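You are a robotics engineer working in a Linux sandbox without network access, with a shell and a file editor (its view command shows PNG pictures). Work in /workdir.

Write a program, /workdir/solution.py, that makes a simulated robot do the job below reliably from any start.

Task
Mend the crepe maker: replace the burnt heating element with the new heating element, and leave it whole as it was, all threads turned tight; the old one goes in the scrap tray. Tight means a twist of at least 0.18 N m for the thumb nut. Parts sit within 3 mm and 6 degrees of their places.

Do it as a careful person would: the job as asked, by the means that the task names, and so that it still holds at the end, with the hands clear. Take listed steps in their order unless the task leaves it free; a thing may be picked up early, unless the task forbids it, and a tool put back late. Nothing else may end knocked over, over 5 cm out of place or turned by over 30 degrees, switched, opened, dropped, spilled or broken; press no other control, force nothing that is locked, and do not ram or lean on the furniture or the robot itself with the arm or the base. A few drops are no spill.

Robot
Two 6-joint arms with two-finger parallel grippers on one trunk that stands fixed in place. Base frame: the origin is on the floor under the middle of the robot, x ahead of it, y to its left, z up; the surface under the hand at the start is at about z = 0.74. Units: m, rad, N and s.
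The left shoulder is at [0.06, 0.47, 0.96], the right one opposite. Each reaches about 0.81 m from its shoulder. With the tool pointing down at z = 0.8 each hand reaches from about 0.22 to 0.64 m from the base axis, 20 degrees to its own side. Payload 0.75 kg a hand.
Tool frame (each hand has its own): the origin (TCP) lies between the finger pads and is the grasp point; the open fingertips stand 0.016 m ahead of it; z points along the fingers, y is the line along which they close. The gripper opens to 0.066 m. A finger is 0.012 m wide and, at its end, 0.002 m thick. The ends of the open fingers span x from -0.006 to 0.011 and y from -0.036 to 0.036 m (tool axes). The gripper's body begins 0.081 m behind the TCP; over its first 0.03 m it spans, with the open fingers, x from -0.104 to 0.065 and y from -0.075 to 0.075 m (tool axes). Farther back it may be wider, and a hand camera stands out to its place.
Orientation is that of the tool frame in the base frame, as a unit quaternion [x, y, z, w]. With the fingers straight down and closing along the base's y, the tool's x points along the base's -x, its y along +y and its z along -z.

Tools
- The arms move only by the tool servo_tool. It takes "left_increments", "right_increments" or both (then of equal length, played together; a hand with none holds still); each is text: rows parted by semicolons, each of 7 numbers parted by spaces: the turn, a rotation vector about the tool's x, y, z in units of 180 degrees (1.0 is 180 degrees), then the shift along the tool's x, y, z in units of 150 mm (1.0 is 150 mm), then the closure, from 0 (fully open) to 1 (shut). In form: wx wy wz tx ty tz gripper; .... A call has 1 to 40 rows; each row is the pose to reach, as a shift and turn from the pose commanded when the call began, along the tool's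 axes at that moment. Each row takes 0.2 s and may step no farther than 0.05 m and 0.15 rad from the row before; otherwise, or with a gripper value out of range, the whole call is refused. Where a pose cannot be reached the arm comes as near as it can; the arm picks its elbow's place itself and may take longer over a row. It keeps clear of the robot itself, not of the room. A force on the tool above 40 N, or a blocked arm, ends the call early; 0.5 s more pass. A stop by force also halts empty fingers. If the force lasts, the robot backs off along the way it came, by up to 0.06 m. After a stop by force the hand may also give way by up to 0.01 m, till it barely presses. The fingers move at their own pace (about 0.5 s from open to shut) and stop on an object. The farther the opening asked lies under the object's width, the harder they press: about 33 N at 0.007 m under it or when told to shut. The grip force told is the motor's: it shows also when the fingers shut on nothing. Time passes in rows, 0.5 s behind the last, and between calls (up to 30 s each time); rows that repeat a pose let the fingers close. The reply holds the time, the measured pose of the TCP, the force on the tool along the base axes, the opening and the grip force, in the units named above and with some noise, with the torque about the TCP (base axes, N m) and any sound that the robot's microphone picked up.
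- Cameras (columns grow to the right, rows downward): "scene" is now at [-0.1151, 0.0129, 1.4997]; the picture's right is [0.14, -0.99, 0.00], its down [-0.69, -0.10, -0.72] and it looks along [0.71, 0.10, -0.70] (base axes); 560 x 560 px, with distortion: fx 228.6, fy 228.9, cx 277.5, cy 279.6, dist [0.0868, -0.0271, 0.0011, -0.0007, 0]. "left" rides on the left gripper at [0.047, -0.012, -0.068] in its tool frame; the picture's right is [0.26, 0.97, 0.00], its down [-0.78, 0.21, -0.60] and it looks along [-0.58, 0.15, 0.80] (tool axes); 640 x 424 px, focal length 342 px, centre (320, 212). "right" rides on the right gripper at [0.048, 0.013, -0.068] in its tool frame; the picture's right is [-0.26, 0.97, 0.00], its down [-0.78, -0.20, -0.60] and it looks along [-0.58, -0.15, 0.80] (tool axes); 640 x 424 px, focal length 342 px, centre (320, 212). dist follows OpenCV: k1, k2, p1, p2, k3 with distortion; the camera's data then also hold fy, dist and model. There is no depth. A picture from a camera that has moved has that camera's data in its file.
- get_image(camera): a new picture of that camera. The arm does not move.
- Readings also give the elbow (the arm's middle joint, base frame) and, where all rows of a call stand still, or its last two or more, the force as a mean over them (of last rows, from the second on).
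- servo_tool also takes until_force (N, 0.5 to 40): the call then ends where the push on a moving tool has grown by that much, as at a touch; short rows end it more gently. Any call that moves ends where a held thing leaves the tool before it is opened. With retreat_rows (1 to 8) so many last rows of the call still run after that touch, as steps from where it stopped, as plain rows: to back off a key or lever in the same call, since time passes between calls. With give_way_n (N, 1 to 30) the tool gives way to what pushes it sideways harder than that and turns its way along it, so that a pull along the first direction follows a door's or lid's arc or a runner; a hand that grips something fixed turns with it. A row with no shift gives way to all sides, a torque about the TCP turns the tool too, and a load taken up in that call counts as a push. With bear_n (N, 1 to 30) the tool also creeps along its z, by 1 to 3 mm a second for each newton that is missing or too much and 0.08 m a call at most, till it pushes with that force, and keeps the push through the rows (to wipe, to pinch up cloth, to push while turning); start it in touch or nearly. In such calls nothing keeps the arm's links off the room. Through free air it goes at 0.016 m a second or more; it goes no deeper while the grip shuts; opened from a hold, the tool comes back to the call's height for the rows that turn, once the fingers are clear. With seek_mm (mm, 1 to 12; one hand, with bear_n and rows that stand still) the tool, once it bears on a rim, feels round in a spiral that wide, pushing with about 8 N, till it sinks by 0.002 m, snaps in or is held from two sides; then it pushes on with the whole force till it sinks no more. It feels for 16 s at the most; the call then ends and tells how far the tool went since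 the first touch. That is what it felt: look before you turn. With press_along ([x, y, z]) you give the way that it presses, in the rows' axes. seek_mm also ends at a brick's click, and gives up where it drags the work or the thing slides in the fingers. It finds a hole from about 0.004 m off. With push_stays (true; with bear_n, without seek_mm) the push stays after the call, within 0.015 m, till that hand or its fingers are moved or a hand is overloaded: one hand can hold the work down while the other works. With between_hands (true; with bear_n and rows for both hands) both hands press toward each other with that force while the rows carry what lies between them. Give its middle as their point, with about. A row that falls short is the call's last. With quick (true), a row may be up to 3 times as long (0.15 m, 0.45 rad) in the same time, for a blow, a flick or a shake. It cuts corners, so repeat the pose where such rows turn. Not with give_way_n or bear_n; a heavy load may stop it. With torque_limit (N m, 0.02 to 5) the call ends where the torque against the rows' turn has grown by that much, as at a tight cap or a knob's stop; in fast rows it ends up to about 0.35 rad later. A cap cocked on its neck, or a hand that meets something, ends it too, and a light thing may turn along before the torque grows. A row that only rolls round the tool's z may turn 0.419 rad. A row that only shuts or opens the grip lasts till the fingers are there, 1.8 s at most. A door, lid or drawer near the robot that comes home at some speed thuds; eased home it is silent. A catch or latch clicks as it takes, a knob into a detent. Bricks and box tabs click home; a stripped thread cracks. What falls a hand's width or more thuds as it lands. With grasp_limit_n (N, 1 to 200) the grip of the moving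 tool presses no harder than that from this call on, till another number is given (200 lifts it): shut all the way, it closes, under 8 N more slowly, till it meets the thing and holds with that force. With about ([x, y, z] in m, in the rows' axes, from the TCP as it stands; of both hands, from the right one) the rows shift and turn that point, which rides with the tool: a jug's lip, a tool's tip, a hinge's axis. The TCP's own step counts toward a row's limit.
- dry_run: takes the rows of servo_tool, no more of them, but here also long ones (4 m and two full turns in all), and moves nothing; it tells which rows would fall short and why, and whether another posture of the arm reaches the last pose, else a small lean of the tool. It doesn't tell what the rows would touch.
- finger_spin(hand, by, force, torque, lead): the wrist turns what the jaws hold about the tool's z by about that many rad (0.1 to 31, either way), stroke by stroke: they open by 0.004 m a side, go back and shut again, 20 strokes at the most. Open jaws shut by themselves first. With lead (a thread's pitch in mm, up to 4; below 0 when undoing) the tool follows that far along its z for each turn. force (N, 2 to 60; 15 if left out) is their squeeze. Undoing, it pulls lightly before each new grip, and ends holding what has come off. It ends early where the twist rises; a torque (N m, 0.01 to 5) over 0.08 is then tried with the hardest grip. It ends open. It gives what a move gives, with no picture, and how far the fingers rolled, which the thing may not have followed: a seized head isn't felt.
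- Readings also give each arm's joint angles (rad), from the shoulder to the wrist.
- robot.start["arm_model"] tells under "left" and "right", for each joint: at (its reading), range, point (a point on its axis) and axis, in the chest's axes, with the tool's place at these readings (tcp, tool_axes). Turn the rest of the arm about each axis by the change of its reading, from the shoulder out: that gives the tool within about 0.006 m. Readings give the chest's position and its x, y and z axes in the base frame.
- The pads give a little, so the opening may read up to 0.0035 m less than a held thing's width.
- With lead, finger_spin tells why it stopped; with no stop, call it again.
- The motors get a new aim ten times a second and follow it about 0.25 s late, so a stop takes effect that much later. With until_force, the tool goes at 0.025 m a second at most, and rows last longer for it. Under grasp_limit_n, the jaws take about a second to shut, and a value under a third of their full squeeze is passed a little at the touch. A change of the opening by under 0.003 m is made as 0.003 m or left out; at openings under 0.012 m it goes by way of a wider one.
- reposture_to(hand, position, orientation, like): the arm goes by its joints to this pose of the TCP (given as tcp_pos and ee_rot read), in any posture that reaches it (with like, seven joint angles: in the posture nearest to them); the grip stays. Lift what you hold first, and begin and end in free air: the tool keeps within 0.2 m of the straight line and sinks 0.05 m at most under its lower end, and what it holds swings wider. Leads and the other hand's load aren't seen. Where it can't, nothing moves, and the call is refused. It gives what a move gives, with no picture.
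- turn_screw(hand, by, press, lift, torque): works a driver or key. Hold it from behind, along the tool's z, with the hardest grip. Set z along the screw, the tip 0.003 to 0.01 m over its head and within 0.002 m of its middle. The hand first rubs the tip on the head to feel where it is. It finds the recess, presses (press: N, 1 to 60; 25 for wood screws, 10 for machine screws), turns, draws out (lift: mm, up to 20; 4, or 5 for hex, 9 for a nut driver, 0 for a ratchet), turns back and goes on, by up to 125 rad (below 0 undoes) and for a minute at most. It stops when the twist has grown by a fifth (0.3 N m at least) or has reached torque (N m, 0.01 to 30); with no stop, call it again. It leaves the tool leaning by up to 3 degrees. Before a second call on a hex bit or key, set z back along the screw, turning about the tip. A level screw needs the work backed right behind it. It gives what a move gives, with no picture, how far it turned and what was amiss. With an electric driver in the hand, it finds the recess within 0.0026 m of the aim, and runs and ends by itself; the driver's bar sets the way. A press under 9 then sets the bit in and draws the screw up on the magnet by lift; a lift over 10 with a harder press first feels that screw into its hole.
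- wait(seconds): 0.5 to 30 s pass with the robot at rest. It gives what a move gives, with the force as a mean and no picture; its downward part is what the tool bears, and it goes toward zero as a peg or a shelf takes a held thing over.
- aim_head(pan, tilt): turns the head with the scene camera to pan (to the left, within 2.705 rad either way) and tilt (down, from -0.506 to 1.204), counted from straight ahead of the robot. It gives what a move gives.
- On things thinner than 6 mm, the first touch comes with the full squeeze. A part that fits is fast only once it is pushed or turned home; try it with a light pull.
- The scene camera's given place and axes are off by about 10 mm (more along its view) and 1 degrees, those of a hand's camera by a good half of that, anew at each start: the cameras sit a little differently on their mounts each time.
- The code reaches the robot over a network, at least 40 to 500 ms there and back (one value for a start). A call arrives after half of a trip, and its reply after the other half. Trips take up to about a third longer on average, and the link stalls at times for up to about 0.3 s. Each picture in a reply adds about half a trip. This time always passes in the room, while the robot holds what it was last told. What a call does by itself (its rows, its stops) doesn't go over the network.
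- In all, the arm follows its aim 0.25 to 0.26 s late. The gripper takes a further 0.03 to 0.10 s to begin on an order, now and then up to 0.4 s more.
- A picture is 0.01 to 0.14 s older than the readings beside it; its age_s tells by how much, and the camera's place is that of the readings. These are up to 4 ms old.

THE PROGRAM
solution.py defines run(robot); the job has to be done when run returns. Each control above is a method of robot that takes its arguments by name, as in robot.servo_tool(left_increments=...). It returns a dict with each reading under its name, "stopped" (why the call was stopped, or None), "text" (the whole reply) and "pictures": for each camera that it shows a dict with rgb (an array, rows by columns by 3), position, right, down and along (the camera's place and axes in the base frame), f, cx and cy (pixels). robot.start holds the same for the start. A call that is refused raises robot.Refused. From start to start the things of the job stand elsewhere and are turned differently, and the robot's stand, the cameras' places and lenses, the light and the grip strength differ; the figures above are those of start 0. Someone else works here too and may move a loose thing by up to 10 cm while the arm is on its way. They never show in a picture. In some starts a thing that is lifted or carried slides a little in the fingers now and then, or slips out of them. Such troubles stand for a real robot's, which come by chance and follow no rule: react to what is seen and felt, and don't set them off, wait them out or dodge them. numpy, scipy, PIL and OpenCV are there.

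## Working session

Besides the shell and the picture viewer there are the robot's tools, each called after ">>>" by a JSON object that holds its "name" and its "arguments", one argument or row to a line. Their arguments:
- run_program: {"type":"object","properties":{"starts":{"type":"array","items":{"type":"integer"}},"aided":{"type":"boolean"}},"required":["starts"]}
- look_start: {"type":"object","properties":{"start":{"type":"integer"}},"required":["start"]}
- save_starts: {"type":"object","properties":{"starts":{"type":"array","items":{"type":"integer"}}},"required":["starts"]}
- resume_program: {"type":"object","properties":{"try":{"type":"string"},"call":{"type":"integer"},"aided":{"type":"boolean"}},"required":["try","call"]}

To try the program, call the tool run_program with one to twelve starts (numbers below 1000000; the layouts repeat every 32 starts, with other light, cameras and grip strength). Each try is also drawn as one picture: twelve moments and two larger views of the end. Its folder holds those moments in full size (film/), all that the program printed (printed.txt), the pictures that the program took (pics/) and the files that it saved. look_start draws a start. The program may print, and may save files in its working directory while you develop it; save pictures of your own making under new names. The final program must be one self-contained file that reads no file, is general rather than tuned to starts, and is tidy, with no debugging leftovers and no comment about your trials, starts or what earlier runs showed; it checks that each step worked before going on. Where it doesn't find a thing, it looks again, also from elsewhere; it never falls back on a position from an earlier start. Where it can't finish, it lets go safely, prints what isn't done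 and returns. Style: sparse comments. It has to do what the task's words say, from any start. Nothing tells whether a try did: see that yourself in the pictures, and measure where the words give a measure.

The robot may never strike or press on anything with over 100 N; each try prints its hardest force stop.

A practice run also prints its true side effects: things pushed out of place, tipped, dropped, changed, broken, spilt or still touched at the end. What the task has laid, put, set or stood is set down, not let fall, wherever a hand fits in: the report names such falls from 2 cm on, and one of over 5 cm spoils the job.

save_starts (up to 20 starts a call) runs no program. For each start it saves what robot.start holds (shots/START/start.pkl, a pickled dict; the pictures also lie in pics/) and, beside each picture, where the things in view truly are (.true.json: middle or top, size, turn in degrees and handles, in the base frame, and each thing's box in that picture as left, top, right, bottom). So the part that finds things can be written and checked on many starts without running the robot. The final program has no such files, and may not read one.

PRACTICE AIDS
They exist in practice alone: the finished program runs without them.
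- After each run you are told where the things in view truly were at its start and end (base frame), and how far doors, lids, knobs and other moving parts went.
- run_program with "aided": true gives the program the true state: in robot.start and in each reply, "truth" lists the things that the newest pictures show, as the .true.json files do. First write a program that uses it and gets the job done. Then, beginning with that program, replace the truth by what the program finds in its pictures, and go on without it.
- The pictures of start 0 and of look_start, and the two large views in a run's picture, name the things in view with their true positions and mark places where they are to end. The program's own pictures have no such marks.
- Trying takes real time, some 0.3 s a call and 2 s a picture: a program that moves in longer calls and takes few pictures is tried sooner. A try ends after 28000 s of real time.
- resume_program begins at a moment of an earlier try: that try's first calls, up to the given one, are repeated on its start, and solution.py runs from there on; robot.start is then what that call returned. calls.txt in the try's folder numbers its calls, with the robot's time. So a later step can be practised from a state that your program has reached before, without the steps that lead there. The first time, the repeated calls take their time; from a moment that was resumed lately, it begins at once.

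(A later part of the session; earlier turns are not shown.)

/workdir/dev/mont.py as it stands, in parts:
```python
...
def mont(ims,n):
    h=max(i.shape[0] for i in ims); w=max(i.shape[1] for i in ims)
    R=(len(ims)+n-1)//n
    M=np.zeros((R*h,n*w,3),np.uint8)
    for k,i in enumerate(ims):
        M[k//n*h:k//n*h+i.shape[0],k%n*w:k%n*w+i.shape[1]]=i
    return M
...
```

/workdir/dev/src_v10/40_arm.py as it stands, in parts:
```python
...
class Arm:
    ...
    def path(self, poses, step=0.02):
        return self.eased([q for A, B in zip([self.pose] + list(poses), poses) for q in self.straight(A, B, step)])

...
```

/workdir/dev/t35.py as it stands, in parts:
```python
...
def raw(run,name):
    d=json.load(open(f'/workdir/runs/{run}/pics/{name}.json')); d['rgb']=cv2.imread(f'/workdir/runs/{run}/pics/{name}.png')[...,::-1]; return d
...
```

```bash
cd /workdir/runs; ls 028_start263 028_start263/film | head -40; ls 028_start263/pics | wc -l; ls 028_start263/pics | head -5; sed -n '1,6p;300,312p' 028_start263/calls.txt | cut -c1-260; cat 028_start263/printed.txt; cat /workdir/dev/t35.py
```

```text
028_start263:
calls.txt
film
film.png
pics
printed.txt
solution.py

028_start263/film:
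00_0s.png
01_35s.png
02_71s.png
03_127s.png
04_197s.png
05_292s.png
06_466s.png
07_641s.png
08_833s.png
09_977s.png
10_1143s.png
11_1326s.png
442
000_left.json
000_left.png
000_right.json
000_right.png
000_scene.json
1 4.1 s servo_tool
2 5.1 s servo_tool
3 5.4 s get_image
4 7.3 s servo_tool
5 7.6 s get_image
6 8.9 s servo_tool
300 644.5 s servo_tool
301 645.7 s servo_tool
302 646.7 s servo_tool
303 648.3 s servo_tool
304 648.6 s get_image
305 650.5 s servo_tool
306 652.5 s servo_tool
307 654.7 s servo_tool
308 655.0 s get_image
309 669.6 s servo_tool
310 669.9 s get_image
311 677.3 s servo_tool
312 677.6 s get_image
put the clamp bar back: the clamp bar is not down in its seat
Done.
from lib import *
def raw(run,name):
    d=json.load(open(f'/workdir/runs/{run}/pics/{name}.json')); d['rgb']=cv2.imread(f'/workdir/runs/{run}/pics/{name}.png')[...,::-1]; return d
def mount(run,names,side='left'):
    prior, spread = inv(MOUNT[side]), np.array([4 * MM] * 3 + [0.4 * DEG] * 3); stiff = np.diag(spread ** -2); ims=[]
    for opening,n in zip((OPEN,.036),names):
        pic,shape=Picture(raw(run,n)),fingers_shape(opening)
        starts = swing(pic, shape, prior, zooms=(0.88, 0.94, 1, 1.06, 1.12), keep=8) if opening == OPEN else [prior]
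        fit = max((refine(pic, shape, T, stiff, prior=prior) for T in starts), key=lambda f: f.count)
        print(run,n,'%.2f'%fit.share,mmdeg(MOUNT[side]@fit.T)); prior, stiff = fit.T, stiff + fit.info
        ims.append(draw(pic,[(shape,fit.T,(0,255,0))],1,n))
    return inv(prior),ims
if __name__=='__main__':
    run='023_start242'; print(sorted(os.listdir(f'/workdir/runs/{run}/pics'))[6:20:2])
    m,ims=mount(run,['004_left','009_left'])
    pic=Picture(raw(run,'144_left')); ims.append(draw(pic,[(fingers_shape(.04),inv(m),(0,255,0))],1,'144'))
    p=handpic('020_start218',27); ims.append(draw(p,[(fingers_shape(.04),inv(p.d['mount']),(0,255,0))],1,'218'))
    cv2.imwrite('/tmp/a.png',mont(ims,2))
```

View /workdir/runs/028_start263/film.png

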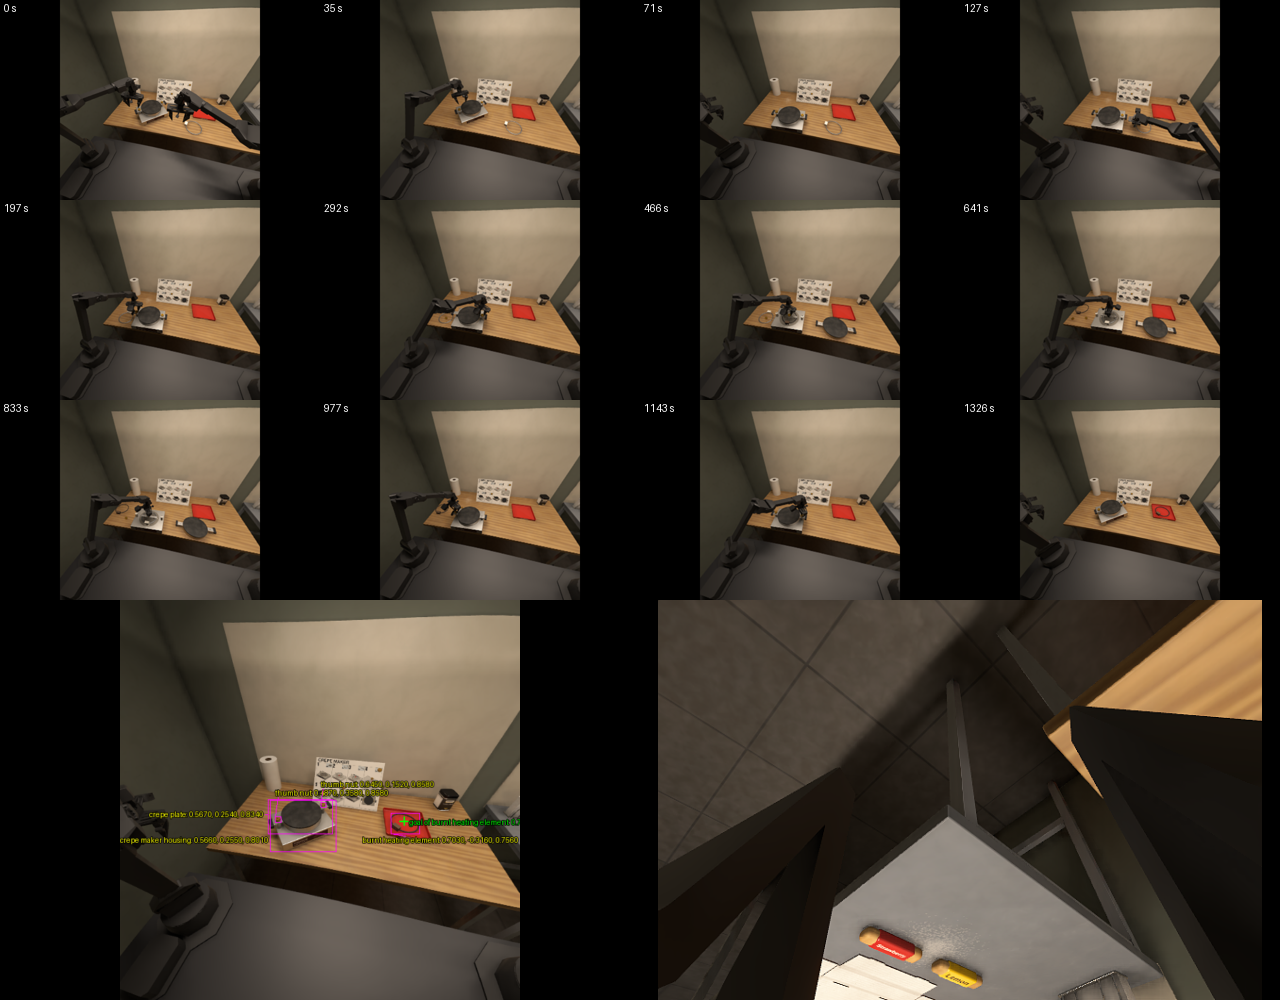

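```bash
cd /workdir/dev; cat > t42.py <<'E'
from t35 import *
import glob,sys
ims=[]
for d in sorted(glob.glob('/workdir/runs/%s_*'%sys.argv[1])):
    run=os.path.basename(d); names=sorted(f[:-4] for f in os.listdir(d+'/pics') if f.endswith('png'))
    rights=[i for i,n in enumerate(names) if 'right' in n]
    gaps=[(a,b) for a,b in zip(rights,rights[1:]) if b-a>40]
    a,b=gaps[0]; 
    print(run,[(names[a],names[b]) for a,b in gaps])
    im=np.ascontiguousarray(raw(run,names[b-1])['rgb'][...,::-1]); im=cv2.resize(im,None,fx=.75,fy=.75)
    cv2.putText(im,run[4:]+' '+names[b-1],(5,18),0,.55,(0,255,255),2); ims.append(im)
cv2.imwrite('/tmp/a.png',mont(ims,3))
E
python3 t42.py 028
```

```text
028_start256 [('194_right', '405_right'), ('457_right', '604_right')]
028_start260 [('183_right', '402_right'), ('455_right', '593_right')]
028_start261 [('181_right', '383_right')]
028_start263 [('199_right', '452_right')]
028_start264 [('185_right', '417_right')]
028_start266 [('223_right', '431_right')]
028_start269 [('225_right', '431_right')]
028_start273 [('215_right', '433_right')]
028_start274 [('198_right', '395_right')]
028_start277 [('196_right', '408_right')]
028_start280 [('203_right', '411_right')]
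028_start287 [('209_right', '429_right')]
```

View /tmp/a.png

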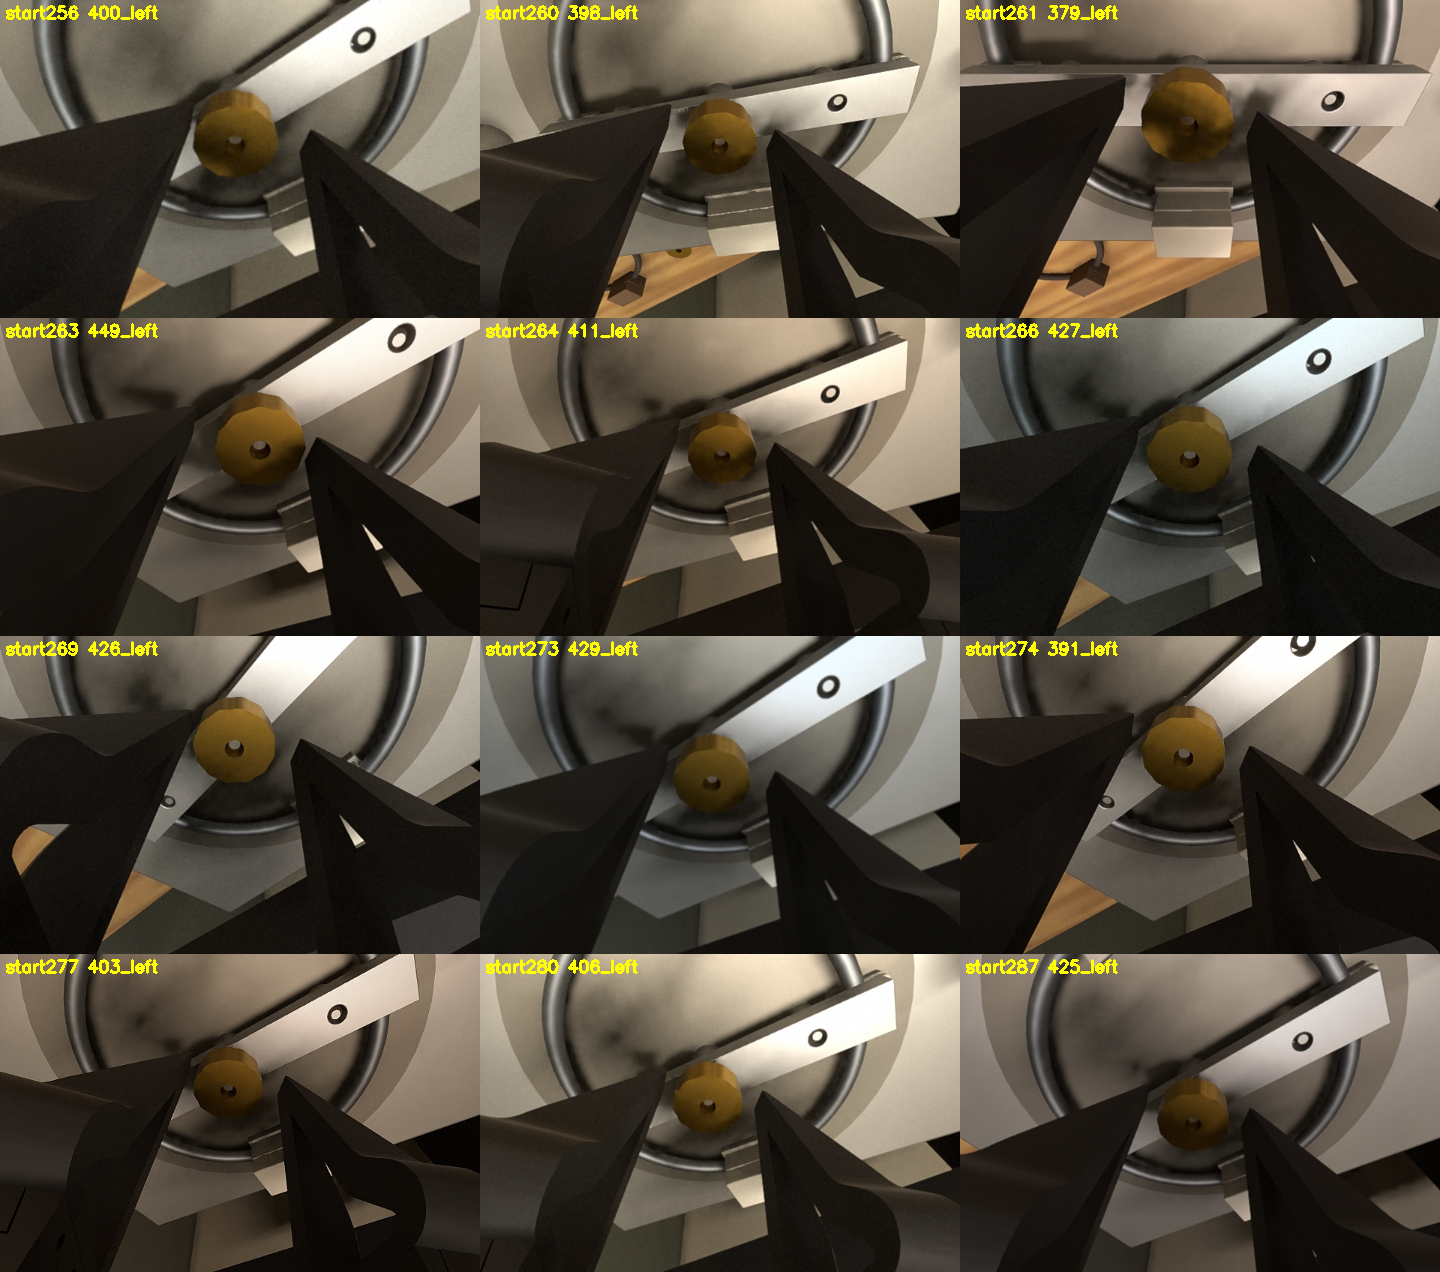

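```bash
cd /workdir/dev; cat > t43.py <<'E'
from t35 import *
import sys
run,a,b=sys.argv[1],int(sys.argv[2]),int(sys.argv[3]); k=int(sys.argv[4]) if len(sys.argv)>4 else 1
names=sorted(f[:-4] for f in os.listdir(f'/workdir/runs/{run}/pics') if f.endswith('png'))
ims=[]
for n in [n for n in names if a<=int(n[:3])<=b][::k]:
    im=cv2.resize(np.ascontiguousarray(raw(run,n)['rgb'][...,::-1]),(352,233)); cv2.putText(im,n,(5,18),0,.55,(0,255,255),2); ims.append(im)
cv2.imwrite(sys.argv[5] if len(sys.argv)>5 else '/tmp/a.png',mont(ims,4)); print(len(ims))
E
python3 t43.py 028_start263 345 405; python3 t43.py 028_start266 10 110 1 /tmp/b.png; cat /workdir/runs/028_start266/pics/$(ls /workdir/runs/028_start266/pics | sed -n 41p)
```

```text
23
22
{"position": [0.2734, -0.2473, 1.0515], "right": [-0.3281, 0.9425, 0.0638], "down": [0.8499, 0.2651, 0.4554], "along": [0.4122, 0.2037, -0.888], "f": 342.2, "cx": 320.0, "cy": 212.0, "age_s": 0.035}
```

View /tmp/a.png

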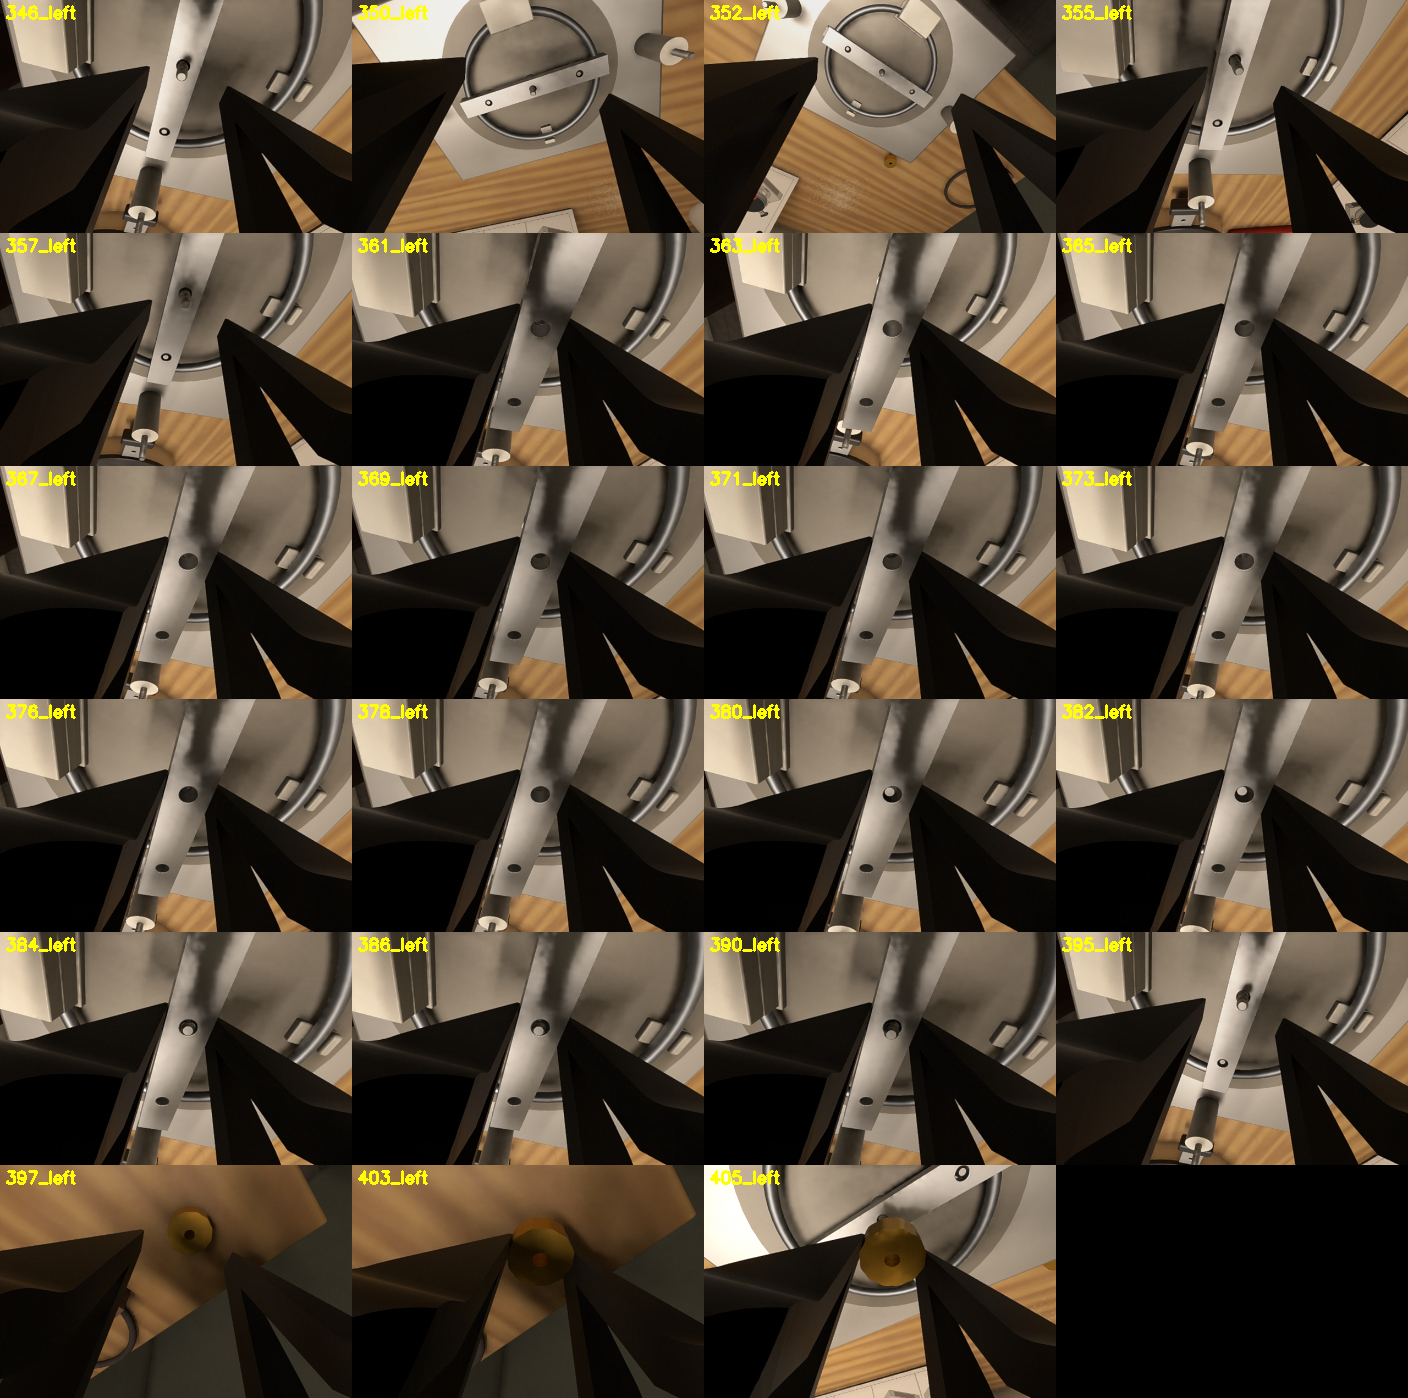

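>>> {"name": "run_program", "arguments": {
  "starts": [291,294,299,300,302,303,307,308,311,314,316,318],
  "aided": false
}}

```text
start 291: the program ran to its end; ended at 1418 s after 610 calls; force stops 0; side effects: none; picture: runs/029_start291/film.png
truly, at the start (base frame, m): crepe maker housing middle [0.476, 0.076, 0.801], turned -87.0 degrees; heating element middle [0.35, -0.212, 0.752], turned -178.0 degrees; crepe plate middle [0.476, 0.076, 0.834], turned -87.0 degrees; thumb nut middle [0.468, 0.206, 0.858], turned -87.0 degrees; thumb nut middle [0.483, -0.054, 0.858], turned -87.0 degrees; maker scrap top [0.6, -0.27, 0.744], turned -90.0 degrees; scrap tray middle [0.6, -0.27, 0.751], turned -90.0 degrees; leaflet middle [0.747, 0.119, 0.873], turned -88.0 degrees
truly, at the end (base frame, m): crepe maker housing middle [0.482, 0.08, 0.801], turned -85.0 degrees; crepe plate middle [0.482, 0.079, 0.834], turned -85.0 degrees; thumb nut middle [0.471, 0.21, 0.858], turned 92.0 degrees; thumb nut middle [0.493, -0.049, 0.858], turned -147.0 degrees; burnt heating element middle [0.602, -0.267, 0.756], turned -134.0 degrees; maker scrap top [0.6, -0.27, 0.744], turned -90.0 degrees
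Done.

start 294: the program ran to its end; ended at 1406 s after 597 calls; force stops 0; side effects: none; picture: runs/029_start294/film.png
truly, at the start (base frame, m): crepe maker housing middle [0.5, 0.138, 0.801], turned -82.0 degrees; heating element middle [0.417, -0.407, 0.752], turned -151.0 degrees; crepe plate middle [0.5, 0.138, 0.834], turned -82.0 degrees; thumb nut middle [0.481, 0.266, 0.858], turned -82.0 degrees; thumb nut middle [0.519, 0.009, 0.858], turned -82.0 degrees; maker scrap top [0.65, -0.27, 0.744], turned -90.0 degrees; scrap tray middle [0.65, -0.27, 0.751], turned -90.0 degrees
truly, at the end (base frame, m): crepe maker housing middle [0.49, 0.132, 0.801], turned -78.0 degrees; crepe plate middle [0.491, 0.131, 0.834], turned -79.0 degrees; thumb nut middle [0.464, 0.259, 0.858], turned -100.0 degrees; thumb nut middle [0.516, 0.004, 0.858], turned -143.0 degrees; burnt heating element middle [0.653, -0.266, 0.756], turned -75.0 degrees; maker scrap top [0.65, -0.27, 0.744], turned -90.0 degrees
Done.

start 299: the program ran to its end; ended at 1306 s after 571 calls; force stops 0; side effects: none; picture: runs/029_start299/film.png
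truly, at the start (base frame, m): crepe maker housing middle [0.561, 0.291, 0.801], turned -102.0 degrees; heating element middle [0.42, -0.027, 0.752], turned -69.0 degrees; crepe plate middle [0.561, 0.291, 0.834], turned -102.0 degrees; thumb nut middle [0.587, 0.418, 0.858], turned -102.0 degrees; thumb nut middle [0.535, 0.164, 0.858], turned -102.0 degrees; maker scrap top [0.65, -0.22, 0.744], turned -90.0 degrees
truly, at the end (base frame, m): crepe maker housing middle [0.562, 0.283, 0.801], turned -104.0 degrees; crepe plate middle [0.563, 0.284, 0.834], turned -104.0 degrees; thumb nut middle [0.593, 0.409, 0.858], turned 50.0 degrees; thumb nut middle [0.53, 0.157, 0.858], turned -134.0 degrees; burnt heating element middle [0.637, -0.214, 0.756], turned -59.0 degrees; maker scrap top [0.65, -0.22, 0.744], turned -90.0 degrees; strawberry crepe roll middle [0.415, -1.015, 0.75], turned 0.0 degrees
Done.

start 300: the program ran to its end; ended at 1464 s after 724 calls; force stops 0; side effects: none; picture: runs/029_start300/film.png
truly, at the start (base frame, m): crepe maker housing middle [0.438, 0.115, 0.801], turned -99.0 degrees; heating element middle [0.343, -0.243, 0.752], turned 121.0 degrees; crepe plate middle [0.438, 0.115, 0.834], turned -99.0 degrees; thumb nut middle [0.459, 0.243, 0.858], turned -99.0 degrees; thumb nut middle [0.417, -0.013, 0.858], turned -99.0 degrees; maker scrap top [0.6, -0.37, 0.744], turned -90.0 degrees; leaflet middle [0.706, 0.01, 0.873], turned -90.0 degrees
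truly, at the end (base frame, m): crepe maker housing middle [0.439, 0.132, 0.801], turned -103.0 degrees; crepe plate middle [0.437, 0.131, 0.834], turned -103.0 degrees; thumb nut middle [0.468, 0.258, 0.858], turned 119.0 degrees; thumb nut middle [0.409, 0.005, 0.858], turned -147.0 degrees; burnt heating element middle [0.604, -0.368, 0.756], turned 150.0 degrees; maker scrap top [0.6, -0.37, 0.744], turned -90.0 degrees
put the plate back: the plate does not go on
a pose is out of reach of the left arm
Done.

start 302: the program ran to its end; ended at 1341 s after 602 calls; force stops 0; side effects: none; picture: runs/029_start302/film.png
truly, at the start (base frame, m): crepe maker housing middle [0.469, 0.214, 0.801], turned -83.0 degrees; heating element middle [0.368, -0.388, 0.752], turned -85.0 degrees; crepe plate middle [0.469, 0.214, 0.834], turned -83.0 degrees; thumb nut middle [0.454, 0.343, 0.858], turned -83.0 degrees; thumb nut middle [0.484, 0.085, 0.858], turned -83.0 degrees; maker scrap top [0.6, -0.27, 0.744], turned -90.0 degrees; scrap tray middle [0.6, -0.27, 0.751], turned -90.0 degrees
truly, at the end (base frame, m): crepe maker housing middle [0.465, 0.217, 0.801], turned -80.0 degrees; crepe plate middle [0.465, 0.216, 0.834], turned -81.0 degrees; thumb nut middle [0.443, 0.346, 0.858], turned 115.0 degrees; thumb nut middle [0.486, 0.089, 0.858], turned -80.0 degrees; burnt heating element middle [0.6, -0.265, 0.756], turned -180.0 degrees; maker scrap top [0.6, -0.27, 0.744], turned -90.0 degrees
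screw the right thumb nut tight: the right thumb nut is not where it was
Done.

start 303: the program ran to its end; ended at 1207 s after 642 calls; force stops 0; side effects: none; picture: runs/029_start303/film.png
truly, at the start (base frame, m): crepe maker housing middle [0.531, 0.15, 0.801], turned -96.0 degrees; heating element middle [0.384, -0.398, 0.752], turned -68.0 degrees; crepe plate middle [0.531, 0.15, 0.834], turned -96.0 degrees; thumb nut middle [0.545, 0.279, 0.858], turned -96.0 degrees; thumb nut middle [0.516, 0.021, 0.858], turned -96.0 degrees; maker scrap top [0.65, -0.32, 0.744], turned -90.0 degrees
truly, at the end (base frame, m): crepe maker housing middle [0.547, 0.162, 0.801], turned -91.0 degrees; crepe plate middle [0.547, 0.162, 0.834], turned -91.0 degrees; thumb nut middle [0.549, 0.292, 0.858], turned 103.0 degrees; thumb nut middle [0.544, 0.032, 0.858], turned -141.0 degrees; burnt heating element middle [0.652, -0.318, 0.756], turned -119.0 degrees; maker scrap top [0.65, -0.32, 0.744], turned -90.0 degrees
take the right thumb nut off: the right thumb nut has slipped out of the fingers
plug the new element in: the new element is not where it was
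Done.

start 307: the program ran to its end; ended at 1078 s after 591 calls; force stops 0; side effects: none; picture: runs/029_start307/film.png
truly, at the start (base frame, m): crepe maker housing middle [0.466, 0.191, 0.801], turned -62.0 degrees; heating element middle [0.366, -0.191, 0.752], turned 68.0 degrees; crepe plate middle [0.466, 0.191, 0.834], turned -62.0 degrees; thumb nut middle [0.405, 0.306, 0.858], turned -62.0 degrees; thumb nut middle [0.526, 0.076, 0.858], turned -62.0 degrees; maker scrap top [0.6, -0.22, 0.744], turned -90.0 degrees; scrap tray middle [0.6, -0.22, 0.751], turned -90.0 degrees
truly, at the end (base frame, m): crepe maker housing middle [0.455, 0.196, 0.801], turned -61.0 degrees; crepe plate middle [0.454, 0.195, 0.834], turned -61.0 degrees; thumb nut middle [0.392, 0.31, 0.858], turned 107.0 degrees; thumb nut middle [0.517, 0.081, 0.858], turned -57.0 degrees; burnt heating element middle [0.607, -0.215, 0.756], turned -119.0 degrees; maker scrap top [0.6, -0.22, 0.744], turned -90.0 degrees; strawberry crepe roll middle [0.365, -1.015, 0.75], turned 0.0 degrees
Done.

start 308: the program ran to its end; ended at 1167 s after 608 calls; force stops 1, the hardest at 40 N; side effects: none; picture: runs/029_start308/film.png
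truly, at the start (base frame, m): crepe maker housing middle [0.423, 0.142, 0.801], turned -94.0 degrees; heating element middle [0.37, -0.317, 0.752], turned -73.0 degrees; crepe plate middle [0.423, 0.142, 0.834], turned -94.0 degrees; thumb nut middle [0.433, 0.271, 0.858], turned -94.0 degrees; thumb nut middle [0.414, 0.012, 0.858], turned -94.0 degrees; maker scrap top [0.6, -0.27, 0.744], turned -90.0 degrees; scrap tray middle [0.6, -0.27, 0.751], turned -90.0 degrees; leaflet middle [0.73, 0.124, 0.873], turned -96.0 degrees
truly, at the end (base frame, m): crepe maker housing middle [0.415, 0.144, 0.801], turned -95.0 degrees; crepe plate middle [0.414, 0.144, 0.834], turned -95.0 degrees; thumb nut middle [0.426, 0.273, 0.858], turned 65.0 degrees; thumb nut middle [0.403, 0.015, 0.858], turned -132.0 degrees; burnt heating element middle [0.6, -0.264, 0.756], turned -134.0 degrees; maker scrap top [0.6, -0.27, 0.744], turned -90.0 degrees
Done.

start 311: the program ran to its end; ended at 1127 s after 564 calls; force stops 0; side effects: none; picture: runs/029_start311/film.png
truly, at the start (base frame, m): crepe maker housing middle [0.421, 0.274, 0.801], turned -96.0 degrees; heating element middle [0.342, -0.189, 0.752], turned 34.0 degrees; crepe plate middle [0.421, 0.274, 0.834], turned -96.0 degrees; thumb nut middle [0.434, 0.403, 0.858], turned -96.0 degrees; thumb nut middle [0.408, 0.144, 0.858], turned -96.0 degrees; maker scrap top [0.6, -0.17, 0.744], turned -90.0 degrees; scrap tray middle [0.6, -0.17, 0.751], turned -90.0 degrees
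truly, at the end (base frame, m): crepe maker housing middle [0.421, 0.274, 0.801], turned -96.0 degrees; crepe plate middle [0.421, 0.272, 0.834], turned -96.0 degrees; thumb nut middle [0.433, 0.403, 0.858], turned 55.0 degrees; thumb nut middle [0.408, 0.144, 0.858], turned -82.0 degrees; burnt heating element middle [0.603, -0.168, 0.756], turned -105.0 degrees; maker scrap top [0.6, -0.17, 0.744], turned -90.0 degrees; strawberry crepe roll middle [0.365, -0.965, 0.75], turned 0.0 degrees
lay the new element ready: the new element is not where it was
Done.

start 314: the program ran to its end; ended at 1154 s after 601 calls; force stops 0; side effects: none; picture: runs/029_start314/film.png
truly, at the start (base frame, m): crepe maker housing middle [0.499, 0.111, 0.801], turned -74.0 degrees; heating element middle [0.38, -0.169, 0.752], turned 3.0 degrees; crepe plate middle [0.499, 0.111, 0.834], turned -74.0 degrees; thumb nut middle [0.463, 0.236, 0.858], turned -74.0 degrees; thumb nut middle [0.535, -0.013, 0.858], turned -74.0 degrees; maker scrap top [0.6, -0.37, 0.744], turned -90.0 degrees
truly, at the end (base frame, m): crepe maker housing middle [0.514, 0.133, 0.801], turned -70.0 degrees; crepe plate middle [0.515, 0.133, 0.834], turned -70.0 degrees; thumb nut middle [0.469, 0.255, 0.858], turned 99.0 degrees; thumb nut middle [0.558, 0.011, 0.858], turned -143.0 degrees; burnt heating element middle [0.6, -0.364, 0.756], turned 152.0 degrees; maker scrap top [0.6, -0.37, 0.744], turned -90.0 degrees
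Done.

start 316: the program ran to its end; ended at 1398 s after 613 calls; force stops 0; side effects: none; picture: runs/029_start316/film.png
truly, at the start (base frame, m): crepe maker housing middle [0.487, 0.236, 0.801], turned -76.0 degrees; heating element middle [0.341, -0.221, 0.752], turned 168.0 degrees; crepe plate middle [0.487, 0.236, 0.834], turned -76.0 degrees; thumb nut middle [0.455, 0.362, 0.858], turned -76.0 degrees; thumb nut middle [0.519, 0.11, 0.858], turned -76.0 degrees; maker scrap top [0.6, -0.17, 0.744], turned -90.0 degrees
truly, at the end (base frame, m): crepe maker housing middle [0.487, 0.241, 0.801], turned -71.0 degrees; crepe plate middle [0.487, 0.239, 0.834], turned -71.0 degrees; thumb nut middle [0.444, 0.363, 0.858], turned 69.0 degrees; thumb nut middle [0.531, 0.118, 0.858], turned 178.0 degrees; burnt heating element middle [0.602, -0.171, 0.756], turned -149.0 degrees; maker scrap top [0.6, -0.17, 0.744], turned -90.0 degrees; strawberry crepe roll middle [0.365, -0.965, 0.75], turned 0.0 degrees
Done.

start 318: the program ran to its end; ended at 1208 s after 654 calls; force stops 0; side effects: none; picture: runs/029_start318/film.png
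truly, at the start (base frame, m): crepe maker housing middle [0.437, 0.224, 0.801], turned -111.0 degrees; heating element middle [0.373, -0.128, 0.752], turned -82.0 degrees; crepe plate middle [0.437, 0.224, 0.834], turned -111.0 degrees; thumb nut middle [0.485, 0.345, 0.858], turned -111.0 degrees; thumb nut middle [0.39, 0.103, 0.858], turned -111.0 degrees; maker scrap top [0.6, -0.22, 0.744], turned -90.0 degrees; scrap tray middle [0.6, -0.22, 0.751], turned -90.0 degrees
truly, at the end (base frame, m): crepe maker housing middle [0.43, 0.228, 0.801], turned -112.0 degrees; crepe plate middle [0.43, 0.227, 0.834], turned -112.0 degrees; thumb nut middle [0.478, 0.349, 0.858], turned 45.0 degrees; thumb nut middle [0.383, 0.107, 0.858], turned 155.0 degrees; burnt heating element middle [0.602, -0.217, 0.756], turned -134.0 degrees; maker scrap top [0.6, -0.22, 0.744], turned -90.0 degrees; strawberry crepe roll middle [0.365, -1.015, 0.75], turned 0.0 degrees
put the clamp bar back: the clamp bar is not down in its seat
put the clamp bar back: the clamp bar is not down in its seat
put the clamp bar back: the clamp bar is not down in its seat
Done.
```

```bash
cd /workdir/dev; python3 t42.py 029; cp /tmp/a.png /tmp/c.png; python3 t43.py 029_start318 300 450 2 /tmp/b.png
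```

```text
029_start291 [('216_right', '445_right')]
029_start294 [('194_right', '410_right')]
029_start299 [('216_right', '400_right')]
029_start300 [('191_right', '396_right')]
029_start302 [('198_right', '420_right'), ('477_right', '609_right')]
029_start303 [('223_right', '454_right'), ('504_right', '632_right')]
029_start307 [('200_right', '415_right')]
029_start308 [('193_right', '411_right')]
029_start311 [('187_right', '385_right'), ('436_right', '578_right')]
029_start314 [('194_right', '420_right')]
029_start316 [('193_right', '430_right'), ('480_right', '618_right')]
029_start318 [('179_right', '503_right')]
30
```

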